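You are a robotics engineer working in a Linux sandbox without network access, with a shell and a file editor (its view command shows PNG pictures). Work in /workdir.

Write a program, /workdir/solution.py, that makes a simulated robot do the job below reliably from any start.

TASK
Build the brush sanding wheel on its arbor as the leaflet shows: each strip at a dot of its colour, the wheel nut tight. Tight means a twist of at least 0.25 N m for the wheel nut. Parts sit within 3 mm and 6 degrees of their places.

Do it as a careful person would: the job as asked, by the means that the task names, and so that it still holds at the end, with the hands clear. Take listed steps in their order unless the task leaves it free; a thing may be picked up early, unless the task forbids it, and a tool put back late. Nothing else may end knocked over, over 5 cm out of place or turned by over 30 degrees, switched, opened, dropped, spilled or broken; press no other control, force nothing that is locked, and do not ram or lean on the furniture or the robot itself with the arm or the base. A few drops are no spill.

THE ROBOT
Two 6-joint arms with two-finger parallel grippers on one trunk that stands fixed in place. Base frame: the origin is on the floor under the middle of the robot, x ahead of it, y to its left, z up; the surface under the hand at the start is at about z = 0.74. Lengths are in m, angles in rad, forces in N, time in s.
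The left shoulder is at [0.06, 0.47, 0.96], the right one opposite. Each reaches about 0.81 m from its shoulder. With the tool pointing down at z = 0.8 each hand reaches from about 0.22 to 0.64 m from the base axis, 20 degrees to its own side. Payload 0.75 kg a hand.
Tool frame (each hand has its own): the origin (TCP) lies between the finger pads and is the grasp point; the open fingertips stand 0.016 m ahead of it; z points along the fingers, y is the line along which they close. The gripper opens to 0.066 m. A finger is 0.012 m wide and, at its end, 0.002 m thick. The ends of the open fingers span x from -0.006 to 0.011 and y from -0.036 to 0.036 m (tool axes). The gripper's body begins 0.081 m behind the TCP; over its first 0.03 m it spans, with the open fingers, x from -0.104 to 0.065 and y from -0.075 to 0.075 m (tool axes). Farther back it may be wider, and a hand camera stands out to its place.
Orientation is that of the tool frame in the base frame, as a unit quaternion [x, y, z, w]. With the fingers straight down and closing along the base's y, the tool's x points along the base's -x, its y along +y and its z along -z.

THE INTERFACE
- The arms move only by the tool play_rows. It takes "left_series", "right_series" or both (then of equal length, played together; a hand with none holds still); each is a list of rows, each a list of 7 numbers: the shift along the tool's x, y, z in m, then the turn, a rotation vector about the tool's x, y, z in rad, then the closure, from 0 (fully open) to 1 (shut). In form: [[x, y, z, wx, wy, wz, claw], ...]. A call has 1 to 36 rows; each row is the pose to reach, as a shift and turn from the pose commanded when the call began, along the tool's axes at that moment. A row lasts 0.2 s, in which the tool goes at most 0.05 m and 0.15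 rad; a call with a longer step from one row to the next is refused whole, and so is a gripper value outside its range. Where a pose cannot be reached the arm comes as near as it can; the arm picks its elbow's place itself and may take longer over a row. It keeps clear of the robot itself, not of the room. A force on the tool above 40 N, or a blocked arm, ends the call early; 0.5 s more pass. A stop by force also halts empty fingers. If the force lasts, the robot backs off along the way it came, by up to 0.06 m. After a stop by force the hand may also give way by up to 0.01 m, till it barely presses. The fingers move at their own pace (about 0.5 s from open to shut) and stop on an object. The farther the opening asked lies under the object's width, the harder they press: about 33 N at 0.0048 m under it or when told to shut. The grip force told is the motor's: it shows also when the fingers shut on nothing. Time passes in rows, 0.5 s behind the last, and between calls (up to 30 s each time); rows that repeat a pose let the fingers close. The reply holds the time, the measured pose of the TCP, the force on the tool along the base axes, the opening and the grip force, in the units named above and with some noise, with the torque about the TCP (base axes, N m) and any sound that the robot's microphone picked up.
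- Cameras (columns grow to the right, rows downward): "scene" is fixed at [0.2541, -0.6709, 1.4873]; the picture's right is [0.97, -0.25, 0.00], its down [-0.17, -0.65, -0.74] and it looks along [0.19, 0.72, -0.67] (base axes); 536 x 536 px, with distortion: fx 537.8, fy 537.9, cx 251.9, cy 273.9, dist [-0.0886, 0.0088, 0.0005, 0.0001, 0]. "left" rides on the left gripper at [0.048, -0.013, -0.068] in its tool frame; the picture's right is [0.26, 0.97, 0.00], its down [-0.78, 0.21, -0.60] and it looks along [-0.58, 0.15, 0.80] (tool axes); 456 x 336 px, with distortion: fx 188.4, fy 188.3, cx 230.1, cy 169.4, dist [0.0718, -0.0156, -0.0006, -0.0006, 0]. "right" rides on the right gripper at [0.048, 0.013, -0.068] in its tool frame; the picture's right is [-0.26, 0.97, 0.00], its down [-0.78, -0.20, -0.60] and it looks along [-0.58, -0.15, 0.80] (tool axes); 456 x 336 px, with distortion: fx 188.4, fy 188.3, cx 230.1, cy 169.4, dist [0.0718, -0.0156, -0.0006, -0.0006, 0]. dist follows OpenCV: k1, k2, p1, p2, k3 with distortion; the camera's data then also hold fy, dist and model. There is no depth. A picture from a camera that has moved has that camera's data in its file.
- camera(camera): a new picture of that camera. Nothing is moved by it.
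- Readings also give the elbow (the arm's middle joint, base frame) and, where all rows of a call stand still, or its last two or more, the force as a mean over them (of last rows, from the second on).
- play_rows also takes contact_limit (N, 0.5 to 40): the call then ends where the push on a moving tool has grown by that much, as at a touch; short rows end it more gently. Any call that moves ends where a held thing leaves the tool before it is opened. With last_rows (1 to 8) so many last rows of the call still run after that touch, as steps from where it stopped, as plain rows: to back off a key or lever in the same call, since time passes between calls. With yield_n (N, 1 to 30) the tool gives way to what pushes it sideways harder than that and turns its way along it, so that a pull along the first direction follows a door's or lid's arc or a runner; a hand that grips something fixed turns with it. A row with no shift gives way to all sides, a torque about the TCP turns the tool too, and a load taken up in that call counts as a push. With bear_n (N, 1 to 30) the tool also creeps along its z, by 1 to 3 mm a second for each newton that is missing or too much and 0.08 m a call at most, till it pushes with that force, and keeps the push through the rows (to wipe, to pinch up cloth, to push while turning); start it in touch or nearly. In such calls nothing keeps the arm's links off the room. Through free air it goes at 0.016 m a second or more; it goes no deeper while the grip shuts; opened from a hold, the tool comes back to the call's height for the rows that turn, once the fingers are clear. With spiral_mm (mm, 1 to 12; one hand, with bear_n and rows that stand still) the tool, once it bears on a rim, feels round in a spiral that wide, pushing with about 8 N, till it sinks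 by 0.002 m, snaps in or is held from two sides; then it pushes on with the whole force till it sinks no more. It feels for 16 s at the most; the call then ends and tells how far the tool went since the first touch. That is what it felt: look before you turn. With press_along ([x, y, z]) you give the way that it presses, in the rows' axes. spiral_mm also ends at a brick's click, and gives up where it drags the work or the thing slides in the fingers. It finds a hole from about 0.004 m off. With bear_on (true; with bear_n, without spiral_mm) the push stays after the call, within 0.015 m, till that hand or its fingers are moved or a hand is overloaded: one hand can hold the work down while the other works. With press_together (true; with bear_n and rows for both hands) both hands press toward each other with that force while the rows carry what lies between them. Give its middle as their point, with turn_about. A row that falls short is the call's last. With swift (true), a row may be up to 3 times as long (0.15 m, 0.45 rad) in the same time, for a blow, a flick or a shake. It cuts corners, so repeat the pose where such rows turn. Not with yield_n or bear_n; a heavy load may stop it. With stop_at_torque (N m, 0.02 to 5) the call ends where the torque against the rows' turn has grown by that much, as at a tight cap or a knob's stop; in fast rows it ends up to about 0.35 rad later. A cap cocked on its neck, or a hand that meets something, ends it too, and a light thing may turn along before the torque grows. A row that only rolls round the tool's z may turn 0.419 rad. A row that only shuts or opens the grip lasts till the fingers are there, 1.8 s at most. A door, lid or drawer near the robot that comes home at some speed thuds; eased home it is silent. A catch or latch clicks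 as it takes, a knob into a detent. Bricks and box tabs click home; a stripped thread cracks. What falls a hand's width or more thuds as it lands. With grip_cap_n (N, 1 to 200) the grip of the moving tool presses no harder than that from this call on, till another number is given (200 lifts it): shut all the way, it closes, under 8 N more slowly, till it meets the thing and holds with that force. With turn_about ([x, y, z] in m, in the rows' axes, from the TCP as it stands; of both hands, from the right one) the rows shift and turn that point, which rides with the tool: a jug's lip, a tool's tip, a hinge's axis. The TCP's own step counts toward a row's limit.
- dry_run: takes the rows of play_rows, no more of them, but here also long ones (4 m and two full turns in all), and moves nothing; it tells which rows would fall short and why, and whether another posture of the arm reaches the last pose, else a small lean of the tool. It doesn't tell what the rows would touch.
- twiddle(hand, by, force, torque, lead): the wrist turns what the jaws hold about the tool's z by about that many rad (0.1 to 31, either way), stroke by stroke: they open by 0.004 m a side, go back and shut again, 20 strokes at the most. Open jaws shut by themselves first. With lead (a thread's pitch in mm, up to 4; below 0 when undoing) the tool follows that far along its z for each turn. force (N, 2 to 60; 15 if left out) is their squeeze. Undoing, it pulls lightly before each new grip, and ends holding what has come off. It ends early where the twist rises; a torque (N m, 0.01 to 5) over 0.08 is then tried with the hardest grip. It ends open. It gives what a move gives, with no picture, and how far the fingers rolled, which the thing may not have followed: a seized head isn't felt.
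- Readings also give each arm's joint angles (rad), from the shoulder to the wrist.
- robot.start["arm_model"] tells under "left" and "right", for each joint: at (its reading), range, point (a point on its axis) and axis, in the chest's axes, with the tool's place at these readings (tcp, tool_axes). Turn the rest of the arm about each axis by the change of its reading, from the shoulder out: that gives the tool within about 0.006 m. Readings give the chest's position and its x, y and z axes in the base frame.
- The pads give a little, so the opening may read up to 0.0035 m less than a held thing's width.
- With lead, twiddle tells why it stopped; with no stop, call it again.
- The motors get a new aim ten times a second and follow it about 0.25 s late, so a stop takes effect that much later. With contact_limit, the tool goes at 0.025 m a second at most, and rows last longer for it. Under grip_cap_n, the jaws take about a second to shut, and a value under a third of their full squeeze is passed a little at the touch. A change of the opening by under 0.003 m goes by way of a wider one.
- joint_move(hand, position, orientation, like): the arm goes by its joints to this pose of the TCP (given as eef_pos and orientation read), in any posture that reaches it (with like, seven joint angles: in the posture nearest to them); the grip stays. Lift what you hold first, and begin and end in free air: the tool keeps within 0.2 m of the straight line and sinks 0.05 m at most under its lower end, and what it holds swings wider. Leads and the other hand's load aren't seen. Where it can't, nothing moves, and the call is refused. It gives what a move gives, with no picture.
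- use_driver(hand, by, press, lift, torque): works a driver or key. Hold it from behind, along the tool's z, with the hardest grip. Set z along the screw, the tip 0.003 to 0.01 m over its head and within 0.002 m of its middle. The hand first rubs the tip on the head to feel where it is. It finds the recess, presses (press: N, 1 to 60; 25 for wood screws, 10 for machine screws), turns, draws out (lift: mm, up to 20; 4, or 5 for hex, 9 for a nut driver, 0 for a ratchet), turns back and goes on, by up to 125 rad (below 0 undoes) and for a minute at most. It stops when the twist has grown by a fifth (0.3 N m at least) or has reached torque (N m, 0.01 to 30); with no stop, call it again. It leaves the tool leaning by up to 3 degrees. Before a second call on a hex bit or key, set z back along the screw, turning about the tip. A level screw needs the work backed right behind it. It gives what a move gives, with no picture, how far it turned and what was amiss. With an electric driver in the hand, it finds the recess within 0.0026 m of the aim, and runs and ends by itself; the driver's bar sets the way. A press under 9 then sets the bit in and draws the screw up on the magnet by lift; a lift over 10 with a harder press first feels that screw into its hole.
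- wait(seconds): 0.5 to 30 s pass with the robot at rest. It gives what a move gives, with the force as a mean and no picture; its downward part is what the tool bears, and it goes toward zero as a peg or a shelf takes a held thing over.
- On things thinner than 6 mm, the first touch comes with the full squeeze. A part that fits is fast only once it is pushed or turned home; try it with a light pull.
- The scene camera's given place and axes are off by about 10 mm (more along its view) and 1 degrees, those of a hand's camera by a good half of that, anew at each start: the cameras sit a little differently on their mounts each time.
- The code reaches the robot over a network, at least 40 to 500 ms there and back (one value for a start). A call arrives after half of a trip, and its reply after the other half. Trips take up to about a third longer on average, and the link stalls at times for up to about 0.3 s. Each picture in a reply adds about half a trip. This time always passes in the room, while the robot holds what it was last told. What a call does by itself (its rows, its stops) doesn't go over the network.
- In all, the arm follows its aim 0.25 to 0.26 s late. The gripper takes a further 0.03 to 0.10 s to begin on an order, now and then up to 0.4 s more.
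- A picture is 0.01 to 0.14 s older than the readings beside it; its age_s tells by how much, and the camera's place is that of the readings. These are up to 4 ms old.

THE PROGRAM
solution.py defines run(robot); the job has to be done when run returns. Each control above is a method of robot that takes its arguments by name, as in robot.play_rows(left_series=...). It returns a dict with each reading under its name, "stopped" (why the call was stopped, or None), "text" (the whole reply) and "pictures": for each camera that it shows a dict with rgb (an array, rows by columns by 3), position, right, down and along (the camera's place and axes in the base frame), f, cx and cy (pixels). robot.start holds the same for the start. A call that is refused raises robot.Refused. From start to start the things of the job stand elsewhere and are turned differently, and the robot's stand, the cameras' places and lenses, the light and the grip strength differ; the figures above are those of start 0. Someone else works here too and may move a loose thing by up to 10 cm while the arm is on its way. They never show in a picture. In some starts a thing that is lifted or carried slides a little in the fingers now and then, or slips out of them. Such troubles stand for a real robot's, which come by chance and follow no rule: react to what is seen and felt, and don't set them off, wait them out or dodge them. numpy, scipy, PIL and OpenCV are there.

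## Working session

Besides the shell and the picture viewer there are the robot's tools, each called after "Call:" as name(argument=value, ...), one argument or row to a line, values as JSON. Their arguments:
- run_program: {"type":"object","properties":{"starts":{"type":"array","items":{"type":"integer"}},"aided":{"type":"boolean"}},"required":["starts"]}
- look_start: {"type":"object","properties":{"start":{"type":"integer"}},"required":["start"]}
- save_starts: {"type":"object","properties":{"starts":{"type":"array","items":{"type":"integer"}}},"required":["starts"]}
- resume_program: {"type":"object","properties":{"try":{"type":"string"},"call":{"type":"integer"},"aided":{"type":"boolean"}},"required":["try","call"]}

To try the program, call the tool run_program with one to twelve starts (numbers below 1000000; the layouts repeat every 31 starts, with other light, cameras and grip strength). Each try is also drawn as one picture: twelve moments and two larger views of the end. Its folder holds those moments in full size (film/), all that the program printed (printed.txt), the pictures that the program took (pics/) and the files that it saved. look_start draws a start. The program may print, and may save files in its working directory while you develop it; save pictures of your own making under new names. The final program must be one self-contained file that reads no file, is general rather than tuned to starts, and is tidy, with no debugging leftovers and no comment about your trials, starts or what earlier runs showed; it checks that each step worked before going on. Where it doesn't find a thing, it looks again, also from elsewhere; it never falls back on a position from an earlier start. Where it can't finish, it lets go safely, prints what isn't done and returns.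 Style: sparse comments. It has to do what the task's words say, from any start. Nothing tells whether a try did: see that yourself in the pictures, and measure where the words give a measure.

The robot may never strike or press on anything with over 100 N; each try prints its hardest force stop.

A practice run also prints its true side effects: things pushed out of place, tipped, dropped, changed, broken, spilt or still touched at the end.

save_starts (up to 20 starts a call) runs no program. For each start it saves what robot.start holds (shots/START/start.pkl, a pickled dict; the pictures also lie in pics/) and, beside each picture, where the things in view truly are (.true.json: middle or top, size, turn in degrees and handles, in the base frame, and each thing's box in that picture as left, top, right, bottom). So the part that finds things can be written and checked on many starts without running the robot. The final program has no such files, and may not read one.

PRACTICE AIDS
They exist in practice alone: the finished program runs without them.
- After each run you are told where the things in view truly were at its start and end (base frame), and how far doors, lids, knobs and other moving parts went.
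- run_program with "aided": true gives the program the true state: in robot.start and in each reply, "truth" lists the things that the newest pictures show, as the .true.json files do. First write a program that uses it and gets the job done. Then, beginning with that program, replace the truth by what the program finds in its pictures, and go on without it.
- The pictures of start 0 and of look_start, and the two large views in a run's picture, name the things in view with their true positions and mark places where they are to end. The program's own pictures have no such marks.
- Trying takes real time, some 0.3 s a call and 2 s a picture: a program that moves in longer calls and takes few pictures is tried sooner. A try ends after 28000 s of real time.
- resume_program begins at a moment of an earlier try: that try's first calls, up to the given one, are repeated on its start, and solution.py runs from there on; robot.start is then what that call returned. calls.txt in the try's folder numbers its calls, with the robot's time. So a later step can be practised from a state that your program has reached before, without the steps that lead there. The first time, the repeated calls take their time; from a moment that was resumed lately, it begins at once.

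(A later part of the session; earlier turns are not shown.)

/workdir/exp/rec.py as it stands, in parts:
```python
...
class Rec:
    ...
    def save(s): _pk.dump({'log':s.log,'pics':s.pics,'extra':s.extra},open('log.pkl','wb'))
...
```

Call:
run_program(
  starts=[1000,1001,1002,1003,1004,1005,1006,1007,1008,1009,1010,1011],
)

```text
start 1000: the program ran to its end; ended at 1944 s after 740 calls; force stops 1, the hardest at 40 N; side effects: none; picture: runs/034_start1000/film.png
truly, at the start (base frame, m): spacer collar middle [0.58, 0.211, 0.748], turned 126.0 degrees; flange middle [0.697, 0.312, 0.745], turned -72.0 degrees; flange middle [0.614, 0.081, 0.745], turned -9.0 degrees; slotted hub middle [0.353, 0.246, 0.77], turned -64.0 degrees; coarse brush strip middle [0.396, 0.377, 0.778], turned -99.0 degrees; coarse brush strip middle [0.436, 0.371, 0.778], turned -99.0 degrees; coarse brush strip middle [0.475, 0.365, 0.778], turned -99.0 degrees; coarse brush strip middle [0.515, 0.358, 0.778], turned -99.0 degrees; coarse brush strip middle [0.555, 0.352, 0.778], turned -99.0 degrees; coarse brush strip middle [0.594, 0.346, 0.778], turned -99.0 degrees; fine brush strip middle [0.326, -0.312, 0.778], turned -84.0 degrees; fine brush strip middle [0.365, -0.309, 0.778], turned -84.0 degrees; fine brush strip middle [0.405, -0.305, 0.778], turned -84.0 degrees; fine brush strip middle [0.445, -0.301, 0.778], turned -84.0 degrees; fine brush strip middle [0.485, -0.297, 0.778], turned -84.0 degrees; fine brush strip middle [0.525, -0.293, 0.778], turned -84.0 degrees
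truly, at the end (base frame, m): flange middle [0.525, 0.032, 0.845], turned -110.0 degrees; slotted hub middle [0.525, 0.032, 0.81], turned 34.0 degrees; coarse brush strip middle [0.523, 0.079, 0.81], turned 92.0 degrees; coarse brush strip middle [0.567, 0.01, 0.81], turned -28.0 degrees; coarse brush strip middle [0.564, 0.057, 0.81], turned 33.0 degrees; coarse brush strip middle [0.527, -0.015, 0.81], turned -89.0 degrees; coarse brush strip middle [0.485, 0.007, 0.81], turned -148.0 degrees; coarse brush strip middle [0.483, 0.054, 0.81], turned 152.0 degrees; fine brush strip middle [0.478, 0.03, 0.81], turned -178.0 degrees; fine brush strip middle [0.55, -0.007, 0.81], turned -58.0 degrees; fine brush strip middle [0.572, 0.034, 0.81], turned 2.0 degrees; fine brush strip middle [0.546, 0.074, 0.81], turned 63.0 degrees; fine brush strip middle [0.503, -0.01, 0.81], turned -118.0 degrees; fine brush strip middle [0.5, 0.072, 0.81], turned 122.0 degrees; wheel nut middle [0.526, 0.032, 0.862], turned 18.0 degrees; coarse strip rack middle [0.494, 0.362, 0.752], turned -99.0 degrees
The wheel is built and its nut is tight.

start 1001: the program ran to its end; ended at 1898 s after 700 calls; force stops 0; side effects: none; picture: runs/034_start1001/film.png
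truly, at the start (base frame, m): spacer collar middle [0.305, 0.057, 0.748], turned -162.0 degrees; flange middle [0.364, -0.06, 0.745], turned -115.0 degrees; flange middle [0.591, -0.061, 0.745], turned 124.0 degrees; slotted hub middle [0.661, 0.376, 0.77], turned -51.0 degrees; coarse brush strip middle [0.363, 0.305, 0.778], turned -77.0 degrees; coarse brush strip middle [0.402, 0.314, 0.778], turned -77.0 degrees; coarse brush strip middle [0.441, 0.323, 0.778], turned -77.0 degrees; coarse brush strip middle [0.48, 0.332, 0.778], turned -77.0 degrees; coarse brush strip middle [0.519, 0.341, 0.778], turned -77.0 degrees; coarse brush strip middle [0.558, 0.35, 0.778], turned -77.0 degrees; fine brush strip middle [0.444, -0.249, 0.778], turned -81.0 degrees; fine brush strip middle [0.484, -0.243, 0.778], turned -81.0 degrees; fine brush strip middle [0.523, -0.237, 0.778], turned -81.0 degrees; fine brush strip middle [0.563, -0.231, 0.778], turned -81.0 degrees; fine brush strip middle [0.602, -0.225, 0.778], turned -81.0 degrees; fine brush strip middle [0.642, -0.219, 0.778], turned -81.0 degrees
truly, at the end (base frame, m): flange middle [0.525, 0.032, 0.845], turned -97.0 degrees; slotted hub middle [0.525, 0.032, 0.81], turned -94.0 degrees; coarse brush strip middle [0.486, 0.058, 0.81], turned 146.0 degrees; coarse brush strip middle [0.528, 0.079, 0.81], turned 86.0 degrees; coarse brush strip middle [0.567, 0.053, 0.81], turned 26.0 degrees; coarse brush strip middle [0.522, -0.015, 0.81], turned -94.0 degrees; coarse brush strip middle [0.564, 0.006, 0.81], turned -34.0 degrees; coarse brush strip middle [0.483, 0.011, 0.81], turned -154.0 degrees; fine brush strip middle [0.478, 0.035, 0.81], turned 176.0 degrees; fine brush strip middle [0.504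, 0.074, 0.81], turned 116.0 degrees; fine brush strip middle [0.551, 0.071, 0.81], turned 57.0 degrees; fine brush strip middle [0.572, 0.029, 0.81], turned -4.0 degrees; fine brush strip middle [0.499, -0.007, 0.81], turned -123.0 degrees; fine brush strip middle [0.546, -0.01, 0.81], turned -64.0 degrees; wheel nut middle [0.526, 0.032, 0.862], turned -5.0 degrees; coarse strip rack middle [0.462, 0.328, 0.752], turned -77.0 degrees
Trying again: the flange is not where it was.
Trying again: the fine strip does not go into its slot.
The wheel is built and its nut is tight.

start 1002: the program ran to its end; ended at 1924 s after 621 calls; force stops 0; side effects: none; picture: runs/034_start1002/film.png
truly, at the start (base frame, m): spacer collar middle [0.585, 0.108, 0.748], turned -82.0 degrees; flange middle [0.312, -0.029, 0.745], turned 161.0 degrees; flange middle [0.58, -0.164, 0.745], turned 160.0 degrees; slotted hub middle [0.388, 0.088, 0.77], turned -50.0 degrees; coarse brush strip middle [0.418, 0.219, 0.778], turned -74.0 degrees; coarse brush strip middle [0.456, 0.231, 0.778], turned -74.0 degrees; coarse brush strip middle [0.495, 0.242, 0.778], turned -74.0 degrees; coarse brush strip middle [0.533, 0.253, 0.778], turned -74.0 degrees; coarse brush strip middle [0.571, 0.264, 0.778], turned -74.0 degrees; coarse brush strip middle [0.61, 0.275, 0.778], turned -74.0 degrees; fine brush strip middle [0.398, -0.269, 0.778], turned -90.0 degrees; fine brush strip middle [0.438, -0.269, 0.778], turned -90.0 degrees; fine brush strip middle [0.478, -0.268, 0.778], turned -90.0 degrees; fine brush strip middle [0.518, -0.268, 0.778], turned -90.0 degrees; fine brush strip middle [0.558, -0.268, 0.778], turned -90.0 degrees; fine brush strip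 middle [0.598, -0.268, 0.778], turned -90.0 degrees
truly, at the end (base frame, m): spacer collar middle [0.526, 0.032, 0.762], turned -63.0 degrees; flange middle [0.525, 0.032, 0.845], turned -160.0 degrees; flange middle [0.525, 0.032, 0.775], turned -142.0 degrees; slotted hub middle [0.525, 0.032, 0.81], turned 30.0 degrees; coarse brush strip middle [0.526, 0.079, 0.81], turned 90.0 degrees; coarse brush strip middle [0.484, 0.009, 0.81], turned -150.0 degrees; coarse brush strip middle [0.485, 0.056, 0.81], turned 150.0 degrees; coarse brush strip middle [0.525, -0.015, 0.81], turned -90.0 degrees; coarse brush strip middle [0.566, 0.008, 0.81], turned -30.0 degrees; fine brush strip middle [0.502, 0.073, 0.81], turned 120.0 degrees; fine brush strip middle [0.478, 0.032, 0.81], turned 180.0 degrees; fine brush strip middle [0.502, -0.009, 0.81], turned -120.0 degrees; fine brush strip middle [0.549, -0.009, 0.81], turned -60.0 degrees; wheel nut middle [0.526, 0.032, 0.862], turned -10.0 degrees; fine strip rack middle [0.501, -0.267, 0.752], turned -90.0 degrees; coarse strip rack middle [0.514, 0.247, 0.752], turned -74.0 degrees
The wheel is built and its nut is tight.

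start 1003: the program ran to its end; ended at 1791 s after 614 calls; force stops 0; side effects: none; picture: runs/034_start1003/film.png
truly, at the start (base frame, m): spacer collar middle [0.554, 0.213, 0.748], turned 168.0 degrees; flange middle [0.62, 0.059, 0.745], turned -140.0 degrees; flange middle [0.582, -0.141, 0.745], turned -142.0 degrees; slotted hub middle [0.468, 0.166, 0.77], turned -35.0 degrees; coarse brush strip middle [0.479, 0.347, 0.778], turned -90.0 degrees; coarse brush strip middle [0.519, 0.347, 0.778], turned -90.0 degrees; coarse brush strip middle [0.559, 0.347, 0.778], turned -90.0 degrees; coarse brush strip middle [0.599, 0.348, 0.778], turned -90.0 degrees; coarse brush strip middle [0.639, 0.348, 0.778], turned -90.0 degrees; coarse brush strip middle [0.679, 0.348, 0.778], turned -90.0 degrees; fine brush strip middle [0.49, -0.259, 0.778], turned -117.0 degrees; fine brush strip middle [0.526, -0.277, 0.778], turned -117.0 degrees; fine brush strip middle [0.561, -0.295, 0.778], turned -117.0 degrees; fine brush strip middle [0.597, -0.313, 0.778], turned -117.0 degrees; fine brush strip middle [0.632, -0.332, 0.778], turned -117.0 degrees; fine brush strip middle [0.668, -0.35, 0.778], turned -117.0 degrees
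truly, at the end (base frame, m): flange middle [0.525, 0.032, 0.845], turned -153.0 degrees; slotted hub middle [0.525, 0.032, 0.81], turned 30.0 degrees; coarse brush strip middle [0.525, 0.079, 0.81], turned 90.0 degrees; coarse brush strip middle [0.525, -0.015, 0.81], turned -90.0 degrees; coarse brush strip middle [0.565, 0.008, 0.81], turned -30.0 degrees; coarse brush strip middle [0.566, 0.055, 0.81], turned 30.0 degrees; coarse brush strip middle [0.484, 0.009, 0.81], turned -150.0 degrees; coarse brush strip middle [0.484, 0.056, 0.81], turned 150.0 degrees; fine brush strip middle [0.501, 0.073, 0.81], turned 120.0 degrees; fine brush strip middle [0.478, 0.032, 0.81], turned -180.0 degrees; fine brush strip middle [0.572, 0.031, 0.81], turned -1.0 degrees; fine brush strip middle [0.548, 0.073, 0.81], turned 61.0 degrees; fine brush strip middle [0.501, -0.009, 0.81], turned -120.0 degrees; fine brush strip middle [0.548, -0.009, 0.81], turned -60.0 degrees; wheel nut middle [0.524, 0.031, 0.862], turned -153.0 degrees; coarse strip rack middle [0.577, 0.348, 0.752], turned -89.0 degrees
Trying again: the spacer collar is not where it was.
The wheel is built and its nut is tight.

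start 1004: the program ran to its end; ended at 1734 s after 651 calls; force stops 0; side effects: none; picture: runs/034_start1004/film.png
truly, at the start (base frame, m): spacer collar middle [0.352, -0.061, 0.748], turned 75.0 degrees; flange middle [0.377, 0.025, 0.745], turned -63.0 degrees; flange middle [0.541, -0.076, 0.745], turned -6.0 degrees; slotted hub middle [0.502, 0.224, 0.77], turned 79.0 degrees; coarse brush strip middle [0.463, 0.337, 0.778], turned -94.0 degrees; coarse brush strip middle [0.502, 0.334, 0.778], turned -94.0 degrees; coarse brush strip middle [0.542, 0.331, 0.778], turned -94.0 degrees; coarse brush strip middle [0.582, 0.328, 0.778], turned -94.0 degrees; coarse brush strip middle [0.622, 0.325, 0.778], turned -94.0 degrees; coarse brush strip middle [0.662, 0.321, 0.778], turned -94.0 degrees; fine brush strip middle [0.521, -0.324, 0.778], turned -76.0 degrees; fine brush strip middle [0.56, -0.315, 0.778], turned -76.0 degrees; fine brush strip middle [0.599, -0.305, 0.778], turned -76.0 degrees; fine brush strip middle [0.638, -0.296, 0.778], turned -76.0 degrees; fine brush strip middle [0.676, -0.286, 0.778], turned -76.0 degrees; fine brush strip middle [0.715, -0.277, 0.778], turned -76.0 degrees
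truly, at the end (base frame, m): flange middle [0.525, 0.032, 0.845], turned -106.0 degrees; slotted hub middle [0.525, 0.032, 0.81], turned -31.0 degrees; coarse brush strip middle [0.524, -0.015, 0.81], turned -91.0 degrees; coarse brush strip middle [0.566, 0.055, 0.81], turned 30.0 degrees; coarse brush strip middle [0.525, 0.079, 0.81], turned 89.0 degrees; coarse brush strip middle [0.565, 0.008, 0.81], turned -31.0 degrees; coarse brush strip middle [0.484, 0.009, 0.81], turned -151.0 degrees; coarse brush strip middle [0.484, 0.056, 0.81], turned 149.0 degrees; fine brush strip middle [0.572, 0.031, 0.81], turned -2.0 degrees; fine brush strip middle [0.478, 0.032, 0.81], turned 179.0 degrees; fine brush strip middle [0.549, 0.072, 0.81], turned 59.0 degrees; fine brush strip middle [0.501, -0.009, 0.81], turned -121.0 degrees; fine brush strip middle [0.501, 0.073, 0.81], turned 121.0 degrees; fine brush strip middle [0.549, -0.009, 0.81], turned -59.0 degrees; wheel nut middle [0.524, 0.031, 0.862], turned -152.0 degrees; coarse strip rack middle [0.559, 0.331, 0.752], turned -94.0 degrees
Trying again: the flange slipped out of the fingers.
The wheel is built and its nut is tight.

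start 1005: the program ran to its end; ended at 1773 s after 669 calls; force stops 0; side effects: none; picture: runs/034_start1005/film.png
truly, at the start (base frame, m): spacer collar middle [0.322, 0.357, 0.748], turned -163.0 degrees; flange middle [0.528, 0.303, 0.745], turned 180.0 degrees; flange middle [0.461, 0.138, 0.745], turned -16.0 degrees; slotted hub middle [0.59, -0.039, 0.77], turned -143.0 degrees; coarse brush strip middle [0.502, 0.463, 0.778], turned -81.0 degrees; coarse brush strip middle [0.542, 0.469, 0.778], turned -81.0 degrees; coarse brush strip middle [0.581, 0.475, 0.778], turned -81.0 degrees; coarse brush strip middle [0.621, 0.481, 0.778], turned -81.0 degrees; coarse brush strip middle [0.66, 0.488, 0.778], turned -81.0 degrees; coarse brush strip middle [0.7, 0.494, 0.778], turned -81.0 degrees; fine brush strip middle [0.375, -0.177, 0.778], turned -100.0 degrees; fine brush strip middle [0.414, -0.184, 0.778], turned -100.0 degrees; fine brush strip middle [0.453, -0.191, 0.778], turned -100.0 degrees; fine brush strip middle [0.493, -0.198, 0.778], turned -100.0 degrees; fine brush strip middle [0.532, -0.206, 0.778], turned -100.0 degrees; fine brush strip middle [0.571, -0.213, 0.778], turned -100.0 degrees
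truly, at the end (base frame, m): flange middle [0.575, 0.132, 0.845], turned -96.0 degrees; slotted hub middle [0.575, 0.132, 0.81], turned 150.0 degrees; coarse brush strip middle [0.616, 0.109, 0.81], turned -30.0 degrees; coarse brush strip middle [0.575, 0.179, 0.81], turned 90.0 degrees; coarse brush strip middle [0.616, 0.156, 0.81], turned 30.0 degrees; coarse brush strip middle [0.534, 0.109, 0.81], turned -150.0 degrees; coarse brush strip middle [0.534, 0.156, 0.81], turned 150.0 degrees; coarse brush strip middle [0.575, 0.085, 0.81], turned -90.0 degrees; fine brush strip middle [0.551, 0.091, 0.81], turned -120.0 degrees; fine brush strip middle [0.551, 0.173, 0.81], turned 120.0 degrees; fine brush strip middle [0.528, 0.132, 0.81], turned -180.0 degrees; fine brush strip middle [0.622, 0.133, 0.81], turned 0.0 degrees; fine brush strip middle [0.599, 0.092, 0.81], turned -59.0 degrees; wheel nut middle [0.575, 0.133, 0.862], turned 87.0 degrees; coarse strip rack middle [0.601, 0.479, 0.752], turned -81.0 degrees; fine strip rack middle [0.473, -0.194, 0.752], turned -100.0 degrees
The wheel is built and its nut is tight.

start 1006: the program ran to its end; ended at 1637 s after 607 calls; force stops 0; side effects: none; picture: runs/034_start1006/film.png
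truly, at the start (base frame, m): spacer collar middle [0.426, -0.017, 0.748], turned -178.0 degrees; flange middle [0.547, 0.143, 0.745], turned -2.0 degrees; flange middle [0.544, -0.169, 0.745], turned 51.0 degrees; slotted hub middle [0.428, 0.137, 0.77], turned 146.0 degrees; coarse brush strip middle [0.429, 0.312, 0.778], turned -79.0 degrees; coarse brush strip middle [0.469, 0.32, 0.778], turned -79.0 degrees; coarse brush strip middle [0.508, 0.328, 0.778], turned -79.0 degrees; coarse brush strip middle [0.547, 0.335, 0.778], turned -79.0 degrees; coarse brush strip middle [0.586, 0.343, 0.778], turned -79.0 degrees; coarse brush strip middle [0.625, 0.351, 0.778], turned -79.0 degrees; fine brush strip middle [0.345, -0.299, 0.778], turned -82.0 degrees; fine brush strip middle [0.384, -0.294, 0.778], turned -82.0 degrees; fine brush strip middle [0.424, -0.289, 0.778], turned -82.0 degrees; fine brush strip middle [0.464, -0.283, 0.778], turned -82.0 degrees; fine brush strip middle [0.503, -0.278, 0.778], turned -82.0 degrees; fine brush strip middle [0.543, -0.272, 0.778], turned -82.0 degrees
truly, at the end (base frame, m): flange middle [0.525, 0.032, 0.845], turned 113.0 degrees; slotted hub middle [0.525, 0.032, 0.81], turned -146.0 degrees; coarse brush strip middle [0.564, 0.058, 0.81], turned 33.0 degrees; coarse brush strip middle [0.482, 0.051, 0.81], turned 158.0 degrees; coarse brush strip middle [0.522, 0.079, 0.81], turned 93.0 degrees; coarse brush strip middle [0.528, -0.015, 0.81], turned -87.0 degrees; coarse brush strip middle [0.567, 0.011, 0.81], turned -27.0 degrees; coarse brush strip middle [0.486, 0.006, 0.81], turned -147.0 degrees; fine brush strip middle [0.55, -0.008, 0.81], turned -58.0 degrees; fine brush strip middle [0.478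, 0.029, 0.81], turned -177.0 degrees; fine brush strip middle [0.572, 0.035, 0.81], turned 4.0 degrees; fine brush strip middle [0.546, 0.074, 0.81], turned 63.0 degrees; fine brush strip middle [0.504, -0.01, 0.81], turned -117.0 degrees; fine brush strip middle [0.499, 0.071, 0.81], turned 123.0 degrees; wheel nut middle [0.526, 0.033, 0.862], turned 62.0 degrees; fine strip rack middle [0.443, -0.285, 0.752], turned -82.0 degrees
The wheel is built and its nut is tight.

start 1007: the program ran to its end; ended at 2289 s after 837 calls; force stops 6, the hardest at 40 N; side effects: none; picture: runs/034_start1007/film.png
truly, at the start (base frame, m): spacer collar middle [0.439, -0.214, 0.748], turned -92.0 degrees; flange middle [0.408, 0.106, 0.745], turned 12.0 degrees; flange middle [0.546, 0.167, 0.745], turned -16.0 degrees; slotted hub middle [0.603, -0.086, 0.77], turned 74.0 degrees; coarse brush strip middle [0.42, 0.39, 0.778], turned -104.0 degrees; coarse brush strip middle [0.459, 0.381, 0.778], turned -104.0 degrees; coarse brush strip middle [0.498, 0.371, 0.778], turned -104.0 degrees; coarse brush strip middle [0.537, 0.362, 0.778], turned -104.0 degrees; coarse brush strip middle [0.576, 0.352, 0.778], turned -104.0 degrees; coarse brush strip middle [0.615, 0.343, 0.778], turned -104.0 degrees; fine brush strip middle [0.551, -0.259, 0.778], turned -103.0 degrees; fine brush strip middle [0.59, -0.268, 0.778], turned -103.0 degrees; fine brush strip middle [0.629, -0.277, 0.778], turned -103.0 degrees; fine brush strip middle [0.668, -0.287, 0.778], turned -103.0 degrees; fine brush strip middle [0.707, -0.296, 0.778], turned -103.0 degrees; fine brush strip middle [0.746, -0.305, 0.778], turned -103.0 degrees
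truly, at the end (base frame, m): flange middle [0.525, 0.032, 0.845], turned 101.0 degrees; slotted hub middle [0.525, 0.032, 0.81], turned -30.0 degrees; coarse brush strip middle [0.525, 0.079, 0.81], turned 90.0 degrees; coarse brush strip middle [0.566, 0.055, 0.81], turned 30.0 degrees; coarse brush strip middle [0.484, 0.056, 0.81], turned 150.0 degrees; coarse brush strip middle [0.525, -0.015, 0.81], turned -90.0 degrees; coarse brush strip middle [0.565, 0.008, 0.81], turned -30.0 degrees; coarse brush strip middle [0.484, 0.009, 0.81], turned -150.0 degrees; fine brush strip middle [0.478, 0.032, 0.81], turned 180.0 degrees; fine brush strip middle [0.572, 0.032, 0.81], turned 0.0 degrees; fine brush strip middle [0.548, 0.073, 0.81], turned 60.0 degrees; fine brush strip middle [0.548, -0.009, 0.81], turned -60.0 degrees; fine brush strip middle [0.501, 0.073, 0.81], turned 120.0 degrees; fine brush strip middle [0.501, -0.009, 0.81], turned -119.0 degrees; wheel nut middle [0.525, 0.031, 0.862], turned -103.0 degrees; coarse strip rack middle [0.515, 0.368, 0.752], turned -104.0 degrees
Looking again: the racks of strips are not found.
Trying again: the right arm stopped in row 7 (right hand): the force on the tool passed its limit at 40 N (the readings are from after the stop); the commanded pose is now the measured one.
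Trying again: the right arm stopped in row 3 (right hand): the force on the tool passed its limit at 40 N (the readings are from after the stop); the commanded pose is now the measured one.
Trying again: the right arm stopped in row 2 (right hand): the force on the tool passed its limit at 40 N (the readings are from after the stop); the commanded pose is now the measured one.
Trying again: the right arm stopped in row 4 (right hand): the force on the tool passed its limit at 40 N (the readings are from after the stop); the commanded pose is now the measured one.
Trying again: the hand is held up on its way to the hub.
Trying again: the hub is not where it was.
The wheel is built and its nut is tight.

start 1008: the program ran to its end; ended at 2433 s after 965 calls; force stops 0; side effects: none; picture: runs/034_start1008/film.png
truly, at the start (base frame, m): spacer collar middle [0.387, 0.137, 0.748], turned 125.0 degrees; flange middle [0.493, 0.152, 0.745], turned 92.0 degrees; flange middle [0.35, -0.06, 0.745], turned 107.0 degrees; slotted hub middle [0.616, 0.143, 0.77], turned 167.0 degrees; coarse brush strip middle [0.352, 0.374, 0.778], turned -99.0 degrees; coarse brush strip middle [0.392, 0.368, 0.778], turned -99.0 degrees; coarse brush strip middle [0.431, 0.361, 0.778], turned -99.0 degrees; coarse brush strip middle [0.471, 0.355, 0.778], turned -99.0 degrees; coarse brush strip middle [0.51, 0.348, 0.778], turned -99.0 degrees; coarse brush strip middle [0.55, 0.342, 0.778], turned -99.0 degrees; fine brush strip middle [0.406, -0.253, 0.778], turned -114.0 degrees; fine brush strip middle [0.443, -0.269, 0.778], turned -114.0 degrees; fine brush strip middle [0.479, -0.286, 0.778], turned -114.0 degrees; fine brush strip middle [0.516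, -0.302, 0.778], turned -114.0 degrees; fine brush strip middle [0.553, -0.318, 0.778], turned -114.0 degrees; fine brush strip middle [0.589, -0.334, 0.778], turned -114.0 degrees
truly, at the end (base frame, m): flange middle [0.525, 0.032, 0.845], turned 91.0 degrees; slotted hub middle [0.525, 0.032, 0.81], turned 149.0 degrees; coarse brush strip middle [0.524, -0.015, 0.81], turned -91.0 degrees; coarse brush strip middle [0.526, 0.079, 0.81], turned 89.0 degrees; coarse brush strip middle [0.485, 0.056, 0.81], turned 149.0 degrees; coarse brush strip middle [0.566, 0.055, 0.81], turned 29.0 degrees; coarse brush strip middle [0.565, 0.008, 0.81], turned -31.0 degrees; coarse brush strip middle [0.484, 0.009, 0.81], turned -151.0 degrees; fine brush strip middle [0.502, 0.073, 0.81], turned 119.0 degrees; fine brush strip middle [0.478, 0.033, 0.81], turned 179.0 degrees; fine brush strip middle [0.501, -0.008, 0.81], turned -121.0 degrees; fine brush strip middle [0.572, 0.031, 0.81], turned -1.0 degrees; fine brush strip middle [0.547, -0.009, 0.81], turned -61.0 degrees; fine brush strip middle [0.549, 0.072, 0.81], turned 59.0 degrees; wheel nut middle [0.526, 0.032, 0.862], turned 27.0 degrees; coarse strip rack middle [0.451, 0.359, 0.752], turned -99.0 degrees
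Trying again: the flange is not where it was.
Trying again: the flange is not where it was.
Trying again: the fine strip does not go into its slot.
The wheel is built and its nut is tight.

start 1009: the program ran to its end; ended at 1913 s after 696 calls; force stops 0; side effects: none; picture: runs/034_start1009/film.png
truly, at the start (base frame, m): spacer collar middle [0.508, 0.174, 0.748], turned -3.0 degrees; flange middle [0.425, 0.062, 0.745], turned 180.0 degrees; flange middle [0.429, -0.415, 0.745], turned -147.0 degrees; slotted hub middle [0.341, 0.205, 0.77], turned -29.0 degrees; coarse brush strip middle [0.318, 0.364, 0.778], turned -92.0 degrees; coarse brush strip middle [0.358, 0.362, 0.778], turned -92.0 degrees; coarse brush strip middle [0.398, 0.361, 0.778], turned -92.0 degrees; coarse brush strip middle [0.438, 0.36, 0.778], turned -92.0 degrees; coarse brush strip middle [0.478, 0.358, 0.778], turned -92.0 degrees; coarse brush strip middle [0.518, 0.357, 0.778], turned -92.0 degrees; fine brush strip middle [0.425, -0.232, 0.778], turned -100.0 degrees; fine brush strip middle [0.465, -0.239, 0.778], turned -100.0 degrees; fine brush strip middle [0.504, -0.246, 0.778], turned -100.0 degrees; fine brush strip middle [0.544, -0.253, 0.778], turned -100.0 degrees; fine brush strip middle [0.583, -0.26, 0.778], turned -100.0 degrees; fine brush strip middle [0.622, -0.267, 0.778], turned -100.0 degrees
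truly, at the end (base frame, m): flange middle [0.525, 0.032, 0.845], turned -140.0 degrees; slotted hub middle [0.525, 0.032, 0.81], turned 90.0 degrees; coarse brush strip middle [0.525, 0.079, 0.81], turned 90.0 degrees; coarse brush strip middle [0.484, 0.055, 0.81], turned 150.0 degrees; coarse brush strip middle [0.525, -0.015, 0.81], turned -90.0 degrees; coarse brush strip middle [0.566, 0.055, 0.81], turned 30.0 degrees; coarse brush strip middle [0.566, 0.008, 0.81], turned -30.0 degrees; coarse brush strip middle [0.485, 0.008, 0.81], turned -150.0 degrees; fine brush strip middle [0.501, 0.072, 0.81], turned 120.0 degrees; fine brush strip middle [0.478, 0.032, 0.81], turned 180.0 degrees; fine brush strip middle [0.502, -0.009, 0.81], turned -119.0 degrees; fine brush strip middle [0.572, 0.033, 0.81], turned 1.0 degrees; fine brush strip middle [0.548, -0.009, 0.81], turned -61.0 degrees; wheel nut middle [0.524, 0.032, 0.862], turned 167.0 degrees; coarse strip rack middle [0.414, 0.361, 0.752], turned -92.0 degrees; fine strip rack middle [0.526, -0.248, 0.752], turned -100.0 degrees
Trying again: the flange is not where it was.
The wheel is built and its nut is tight.

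start 1010: the program ran to its end; ended at 1884 s after 720 calls; force stops 0; side effects: none; picture: runs/034_start1010/film.png
truly, at the start (base frame, m): spacer collar middle [0.275, 0.113, 0.748], turned 104.0 degrees; flange middle [0.558, -0.091, 0.745], turned 89.0 degrees; flange middle [0.333, -0.107, 0.745], turned 96.0 degrees; slotted hub middle [0.4, 0.106, 0.77], turned -95.0 degrees; coarse brush strip middle [0.494, 0.377, 0.778], turned -99.0 degrees; coarse brush strip middle [0.533, 0.371, 0.778], turned -99.0 degrees; coarse brush strip middle [0.573, 0.365, 0.778], turned -99.0 degrees; coarse brush strip middle [0.612, 0.358, 0.778], turned -99.0 degrees; coarse brush strip middle [0.652, 0.352, 0.778], turned -99.0 degrees; coarse brush strip middle [0.691, 0.346, 0.778], turned -99.0 degrees; fine brush strip middle [0.305, -0.263, 0.778], turned -78.0 degrees; fine brush strip middle [0.344, -0.255, 0.778], turned -78.0 degrees; fine brush strip middle [0.383, -0.246, 0.778], turned -78.0 degrees; fine brush strip middle [0.422, -0.237, 0.778], turned -78.0 degrees; fine brush strip middle [0.461, -0.229, 0.778], turned -78.0 degrees; fine brush strip middle [0.5, -0.22, 0.778], turned -78.0 degrees
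truly, at the end (base frame, m): flange middle [0.525, 0.032, 0.845], turned -175.0 degrees; slotted hub middle [0.525, 0.032, 0.81], turned -30.0 degrees; coarse brush strip middle [0.565, 0.055, 0.81], turned 30.0 degrees; coarse brush strip middle [0.525, -0.015, 0.81], turned -90.0 degrees; coarse brush strip middle [0.565, 0.009, 0.81], turned -30.0 degrees; coarse brush strip middle [0.484, 0.008, 0.81], turned -150.0 degrees; coarse brush strip middle [0.525, 0.079, 0.81], turned 90.0 degrees; coarse brush strip middle [0.483, 0.054, 0.81], turned 154.0 degrees; fine brush strip middle [0.478, 0.032, 0.81], turned -179.0 degrees; fine brush strip middle [0.548, -0.009, 0.81], turned -60.0 degrees; fine brush strip middle [0.501, 0.073, 0.81], turned 120.0 degrees; fine brush strip middle [0.548, 0.073, 0.81], turned 60.0 degrees; fine brush strip middle [0.501, -0.009, 0.81], turned -120.0 degrees; fine brush strip middle [0.572, 0.032, 0.81], turned 0.0 degrees; wheel nut middle [0.526, 0.031, 0.862], turned -24.0 degrees; fine strip rack middle [0.398, -0.242, 0.752], turned -77.0 degrees
Trying again: the fine strip is not where it was.
Trying again: the fine strip is not where it was.
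The wheel is built and its nut is tight.

start 1011: the program ran to its end; ended at 1848 s after 692 calls; force stops 0; side effects: none; picture: runs/034_start1011/film.png
truly, at the start (base frame, m): spacer collar middle [0.488, 0.459, 0.748], turned 4.0 degrees; flange middle [0.361, 0.132, 0.745], turned -161.0 degrees; flange middle [0.486, -0.326, 0.745], turned -150.0 degrees; slotted hub middle [0.507, 0.14, 0.77], turned 106.0 degrees; coarse brush strip middle [0.324, 0.319, 0.778], turned -108.0 degrees; coarse brush strip middle [0.362, 0.306, 0.778], turned -108.0 degrees; coarse brush strip middle [0.4, 0.294, 0.778], turned -108.0 degrees; coarse brush strip middle [0.438, 0.281, 0.778], turned -108.0 degrees; coarse brush strip middle [0.476, 0.268, 0.778], turned -108.0 degrees; coarse brush strip middle [0.514, 0.256, 0.778], turned -108.0 degrees; fine brush strip middle [0.45, -0.206, 0.778], turned -72.0 degrees; fine brush strip middle [0.488, -0.194, 0.778], turned -72.0 degrees; fine brush strip middle [0.526, -0.182, 0.778], turned -72.0 degrees; fine brush strip middle [0.564, -0.17, 0.778], turned -72.0 degrees; fine brush strip middle [0.602, -0.158, 0.778], turned -72.0 degrees; fine brush strip middle [0.641, -0.146, 0.778], turned -72.0 degrees
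truly, at the end (base frame, m): spacer collar middle [0.525, 0.032, 0.762], turned 94.0 degrees; flange middle [0.525, 0.032, 0.775], turned -30.0 degrees; flange middle [0.525, 0.032, 0.845], turned -29.0 degrees; slotted hub middle [0.525, 0.032, 0.81], turned 30.0 degrees; coarse brush strip middle [0.566, 0.055, 0.81], turned 30.0 degrees; coarse brush strip middle [0.525, 0.079, 0.81], turned 90.0 degrees; coarse brush strip middle [0.484, 0.055, 0.81], turned 152.0 degrees; coarse brush strip middle [0.525, -0.015, 0.81], turned -90.0 degrees; coarse brush strip middle [0.566, 0.008, 0.81], turned -30.0 degrees; coarse brush strip middle [0.484, 0.009, 0.81], turned -151.0 degrees; fine brush strip middle [0.501, -0.009, 0.81], turned -121.0 degrees; fine brush strip middle [0.501, 0.072, 0.81], turned 120.0 degrees; fine brush strip middle [0.478, 0.032, 0.81], turned -180.0 degrees; fine brush strip middle [0.548, 0.072, 0.81], turned 61.0 degrees; fine brush strip middle [0.572, 0.032, 0.81], turned 1.0 degrees; fine brush strip middle [0.548, -0.009, 0.81], turned -61.0 degrees
The wheel is built and its nut is tight.
```

```bash
cd /workdir && cp solution.py solution_034.py && ls runs/034_start1007 runs/034_start1007/pics | head -20; ls runs/034_start1007/pics | wc -l; python3 - <<'E'
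from PIL import Image
a=Image.open('runs/034_start1011/film.png').crop((120,600,520,1000)).crop((120,120,320,280)).resize((400,320))
import glob
f=sorted(glob.glob('runs/034_start1011/pics/*.png'))[-1]; b=Image.open(f).convert('RGB'); print(f,b.size)
im=Image.new('RGB',(400+b.size[0],336)); im.paste(a,(0,0)); im.paste(b,(400,0)); im.save('v/a.png')
E
```

```text
runs/034_start1007:
calls.txt
film
film.png
pics
printed.txt
solution.py

runs/034_start1007/pics:
000_left.json
000_left.png
000_right.json
000_right.png
000_scene.json
000_scene.png
005_left.json
005_left.png
007_left.json
007_left.png
009_left.json
368
runs/034_start1011/pics/754_left.png (456, 336)
```

View /workdir/v/a.png

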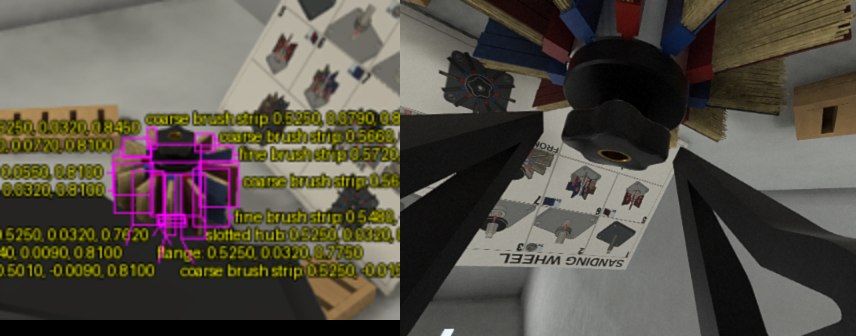

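View /workdir/runs/034_start1007/film.png

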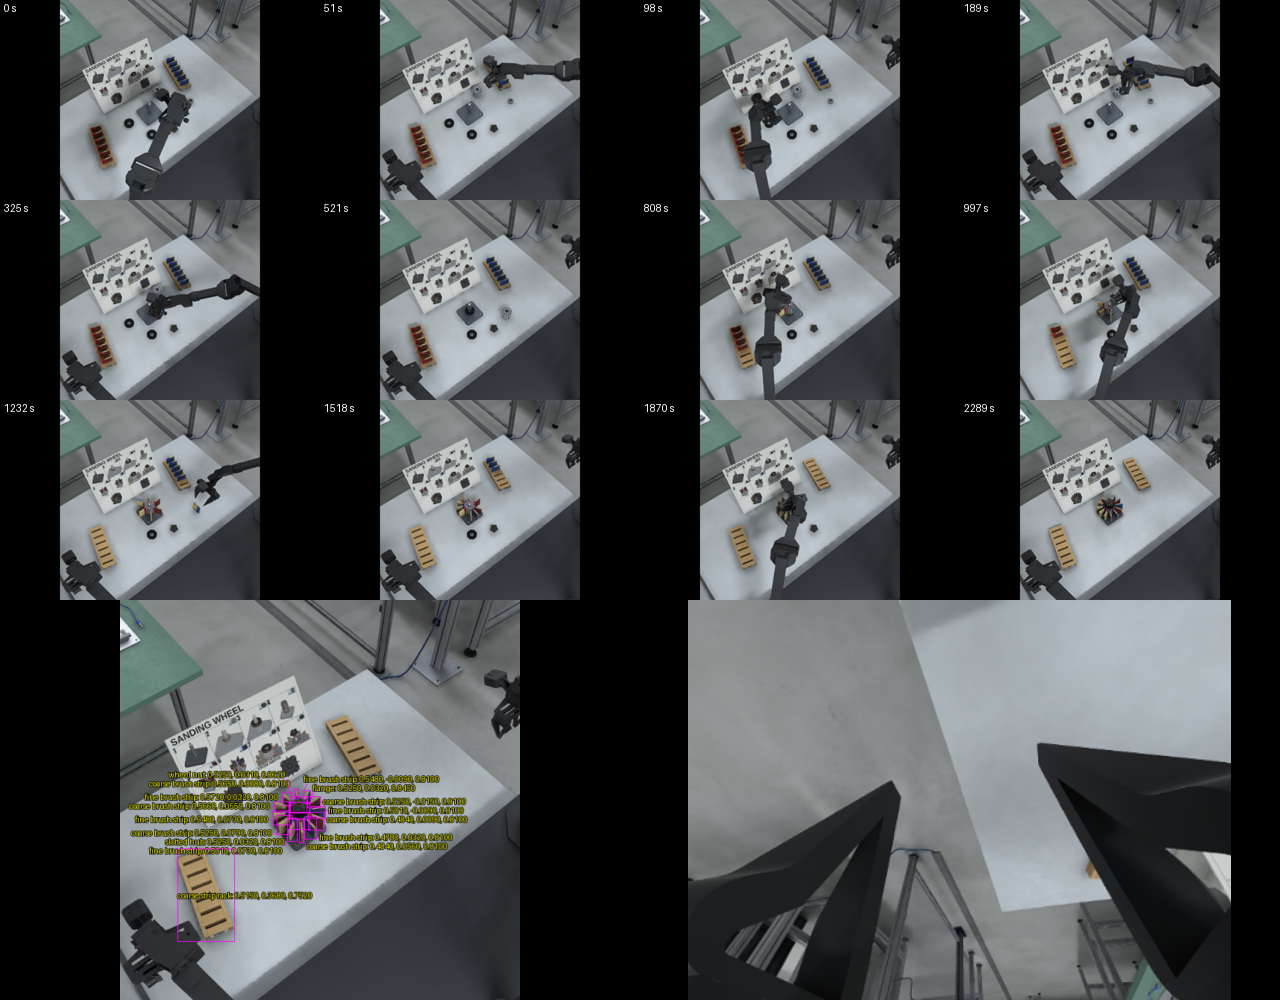

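```bash
cd /workdir && ls && cmp solution.py solution_034.py && wc -l solution.py src/*.py && ls 034*
```

```text
__pycache__
ana.py
ar.py
ar2.py
ar3.py
build.py
common.py
dev.py
ed1.py
ed2.py
ed3.py
ed4.py
exp
fv.py
ih.py
ih2.py
ik_id.py
kin.py
lay.py
lg.py
m35.py
m36.py
m36b.py
m37.py
m38.py
m39.py
meas1.py
meas10.py
meas11.py
meas12.py
meas13.py
meas14.py
meas15.py
meas16.py
meas17.py
meas18.py
meas19.py
meas2.py
meas20.py
meas21.py
meas22.py
meas23.py
meas24.py
meas25.py
meas26.py
meas27.py
meas28.py
meas29.py
meas3.py
meas30.py
meas31.py
meas32.py
meas33.py
meas34.py
meas4.py
meas5.py
meas6.py
meas7.py
meas8.py
meas9.py
mock.py
mock2.py
mot0.py
mv.py
nv.py
pics
pk.py
plot.py
ridge.npy
rk.py
runs
sh.py
sheet.py
shots
show.py
solution.py
solution_034.py
src
src_020
src_021
src_033
src_034
start0
summ.py
t.py
v
  2040 solution.py
   121 src/a_geom.py
   222 src/b_edges.py
   303 src/c_models.py
   244 src/d_arm.py
   345 src/e_find.py
   151 src/f_cell.py
   300 src/g_handle.py
   329 src/h_job.py
     9 src/i_run.py
  4064 totalls: cannot access '034*': No such file or directory
```

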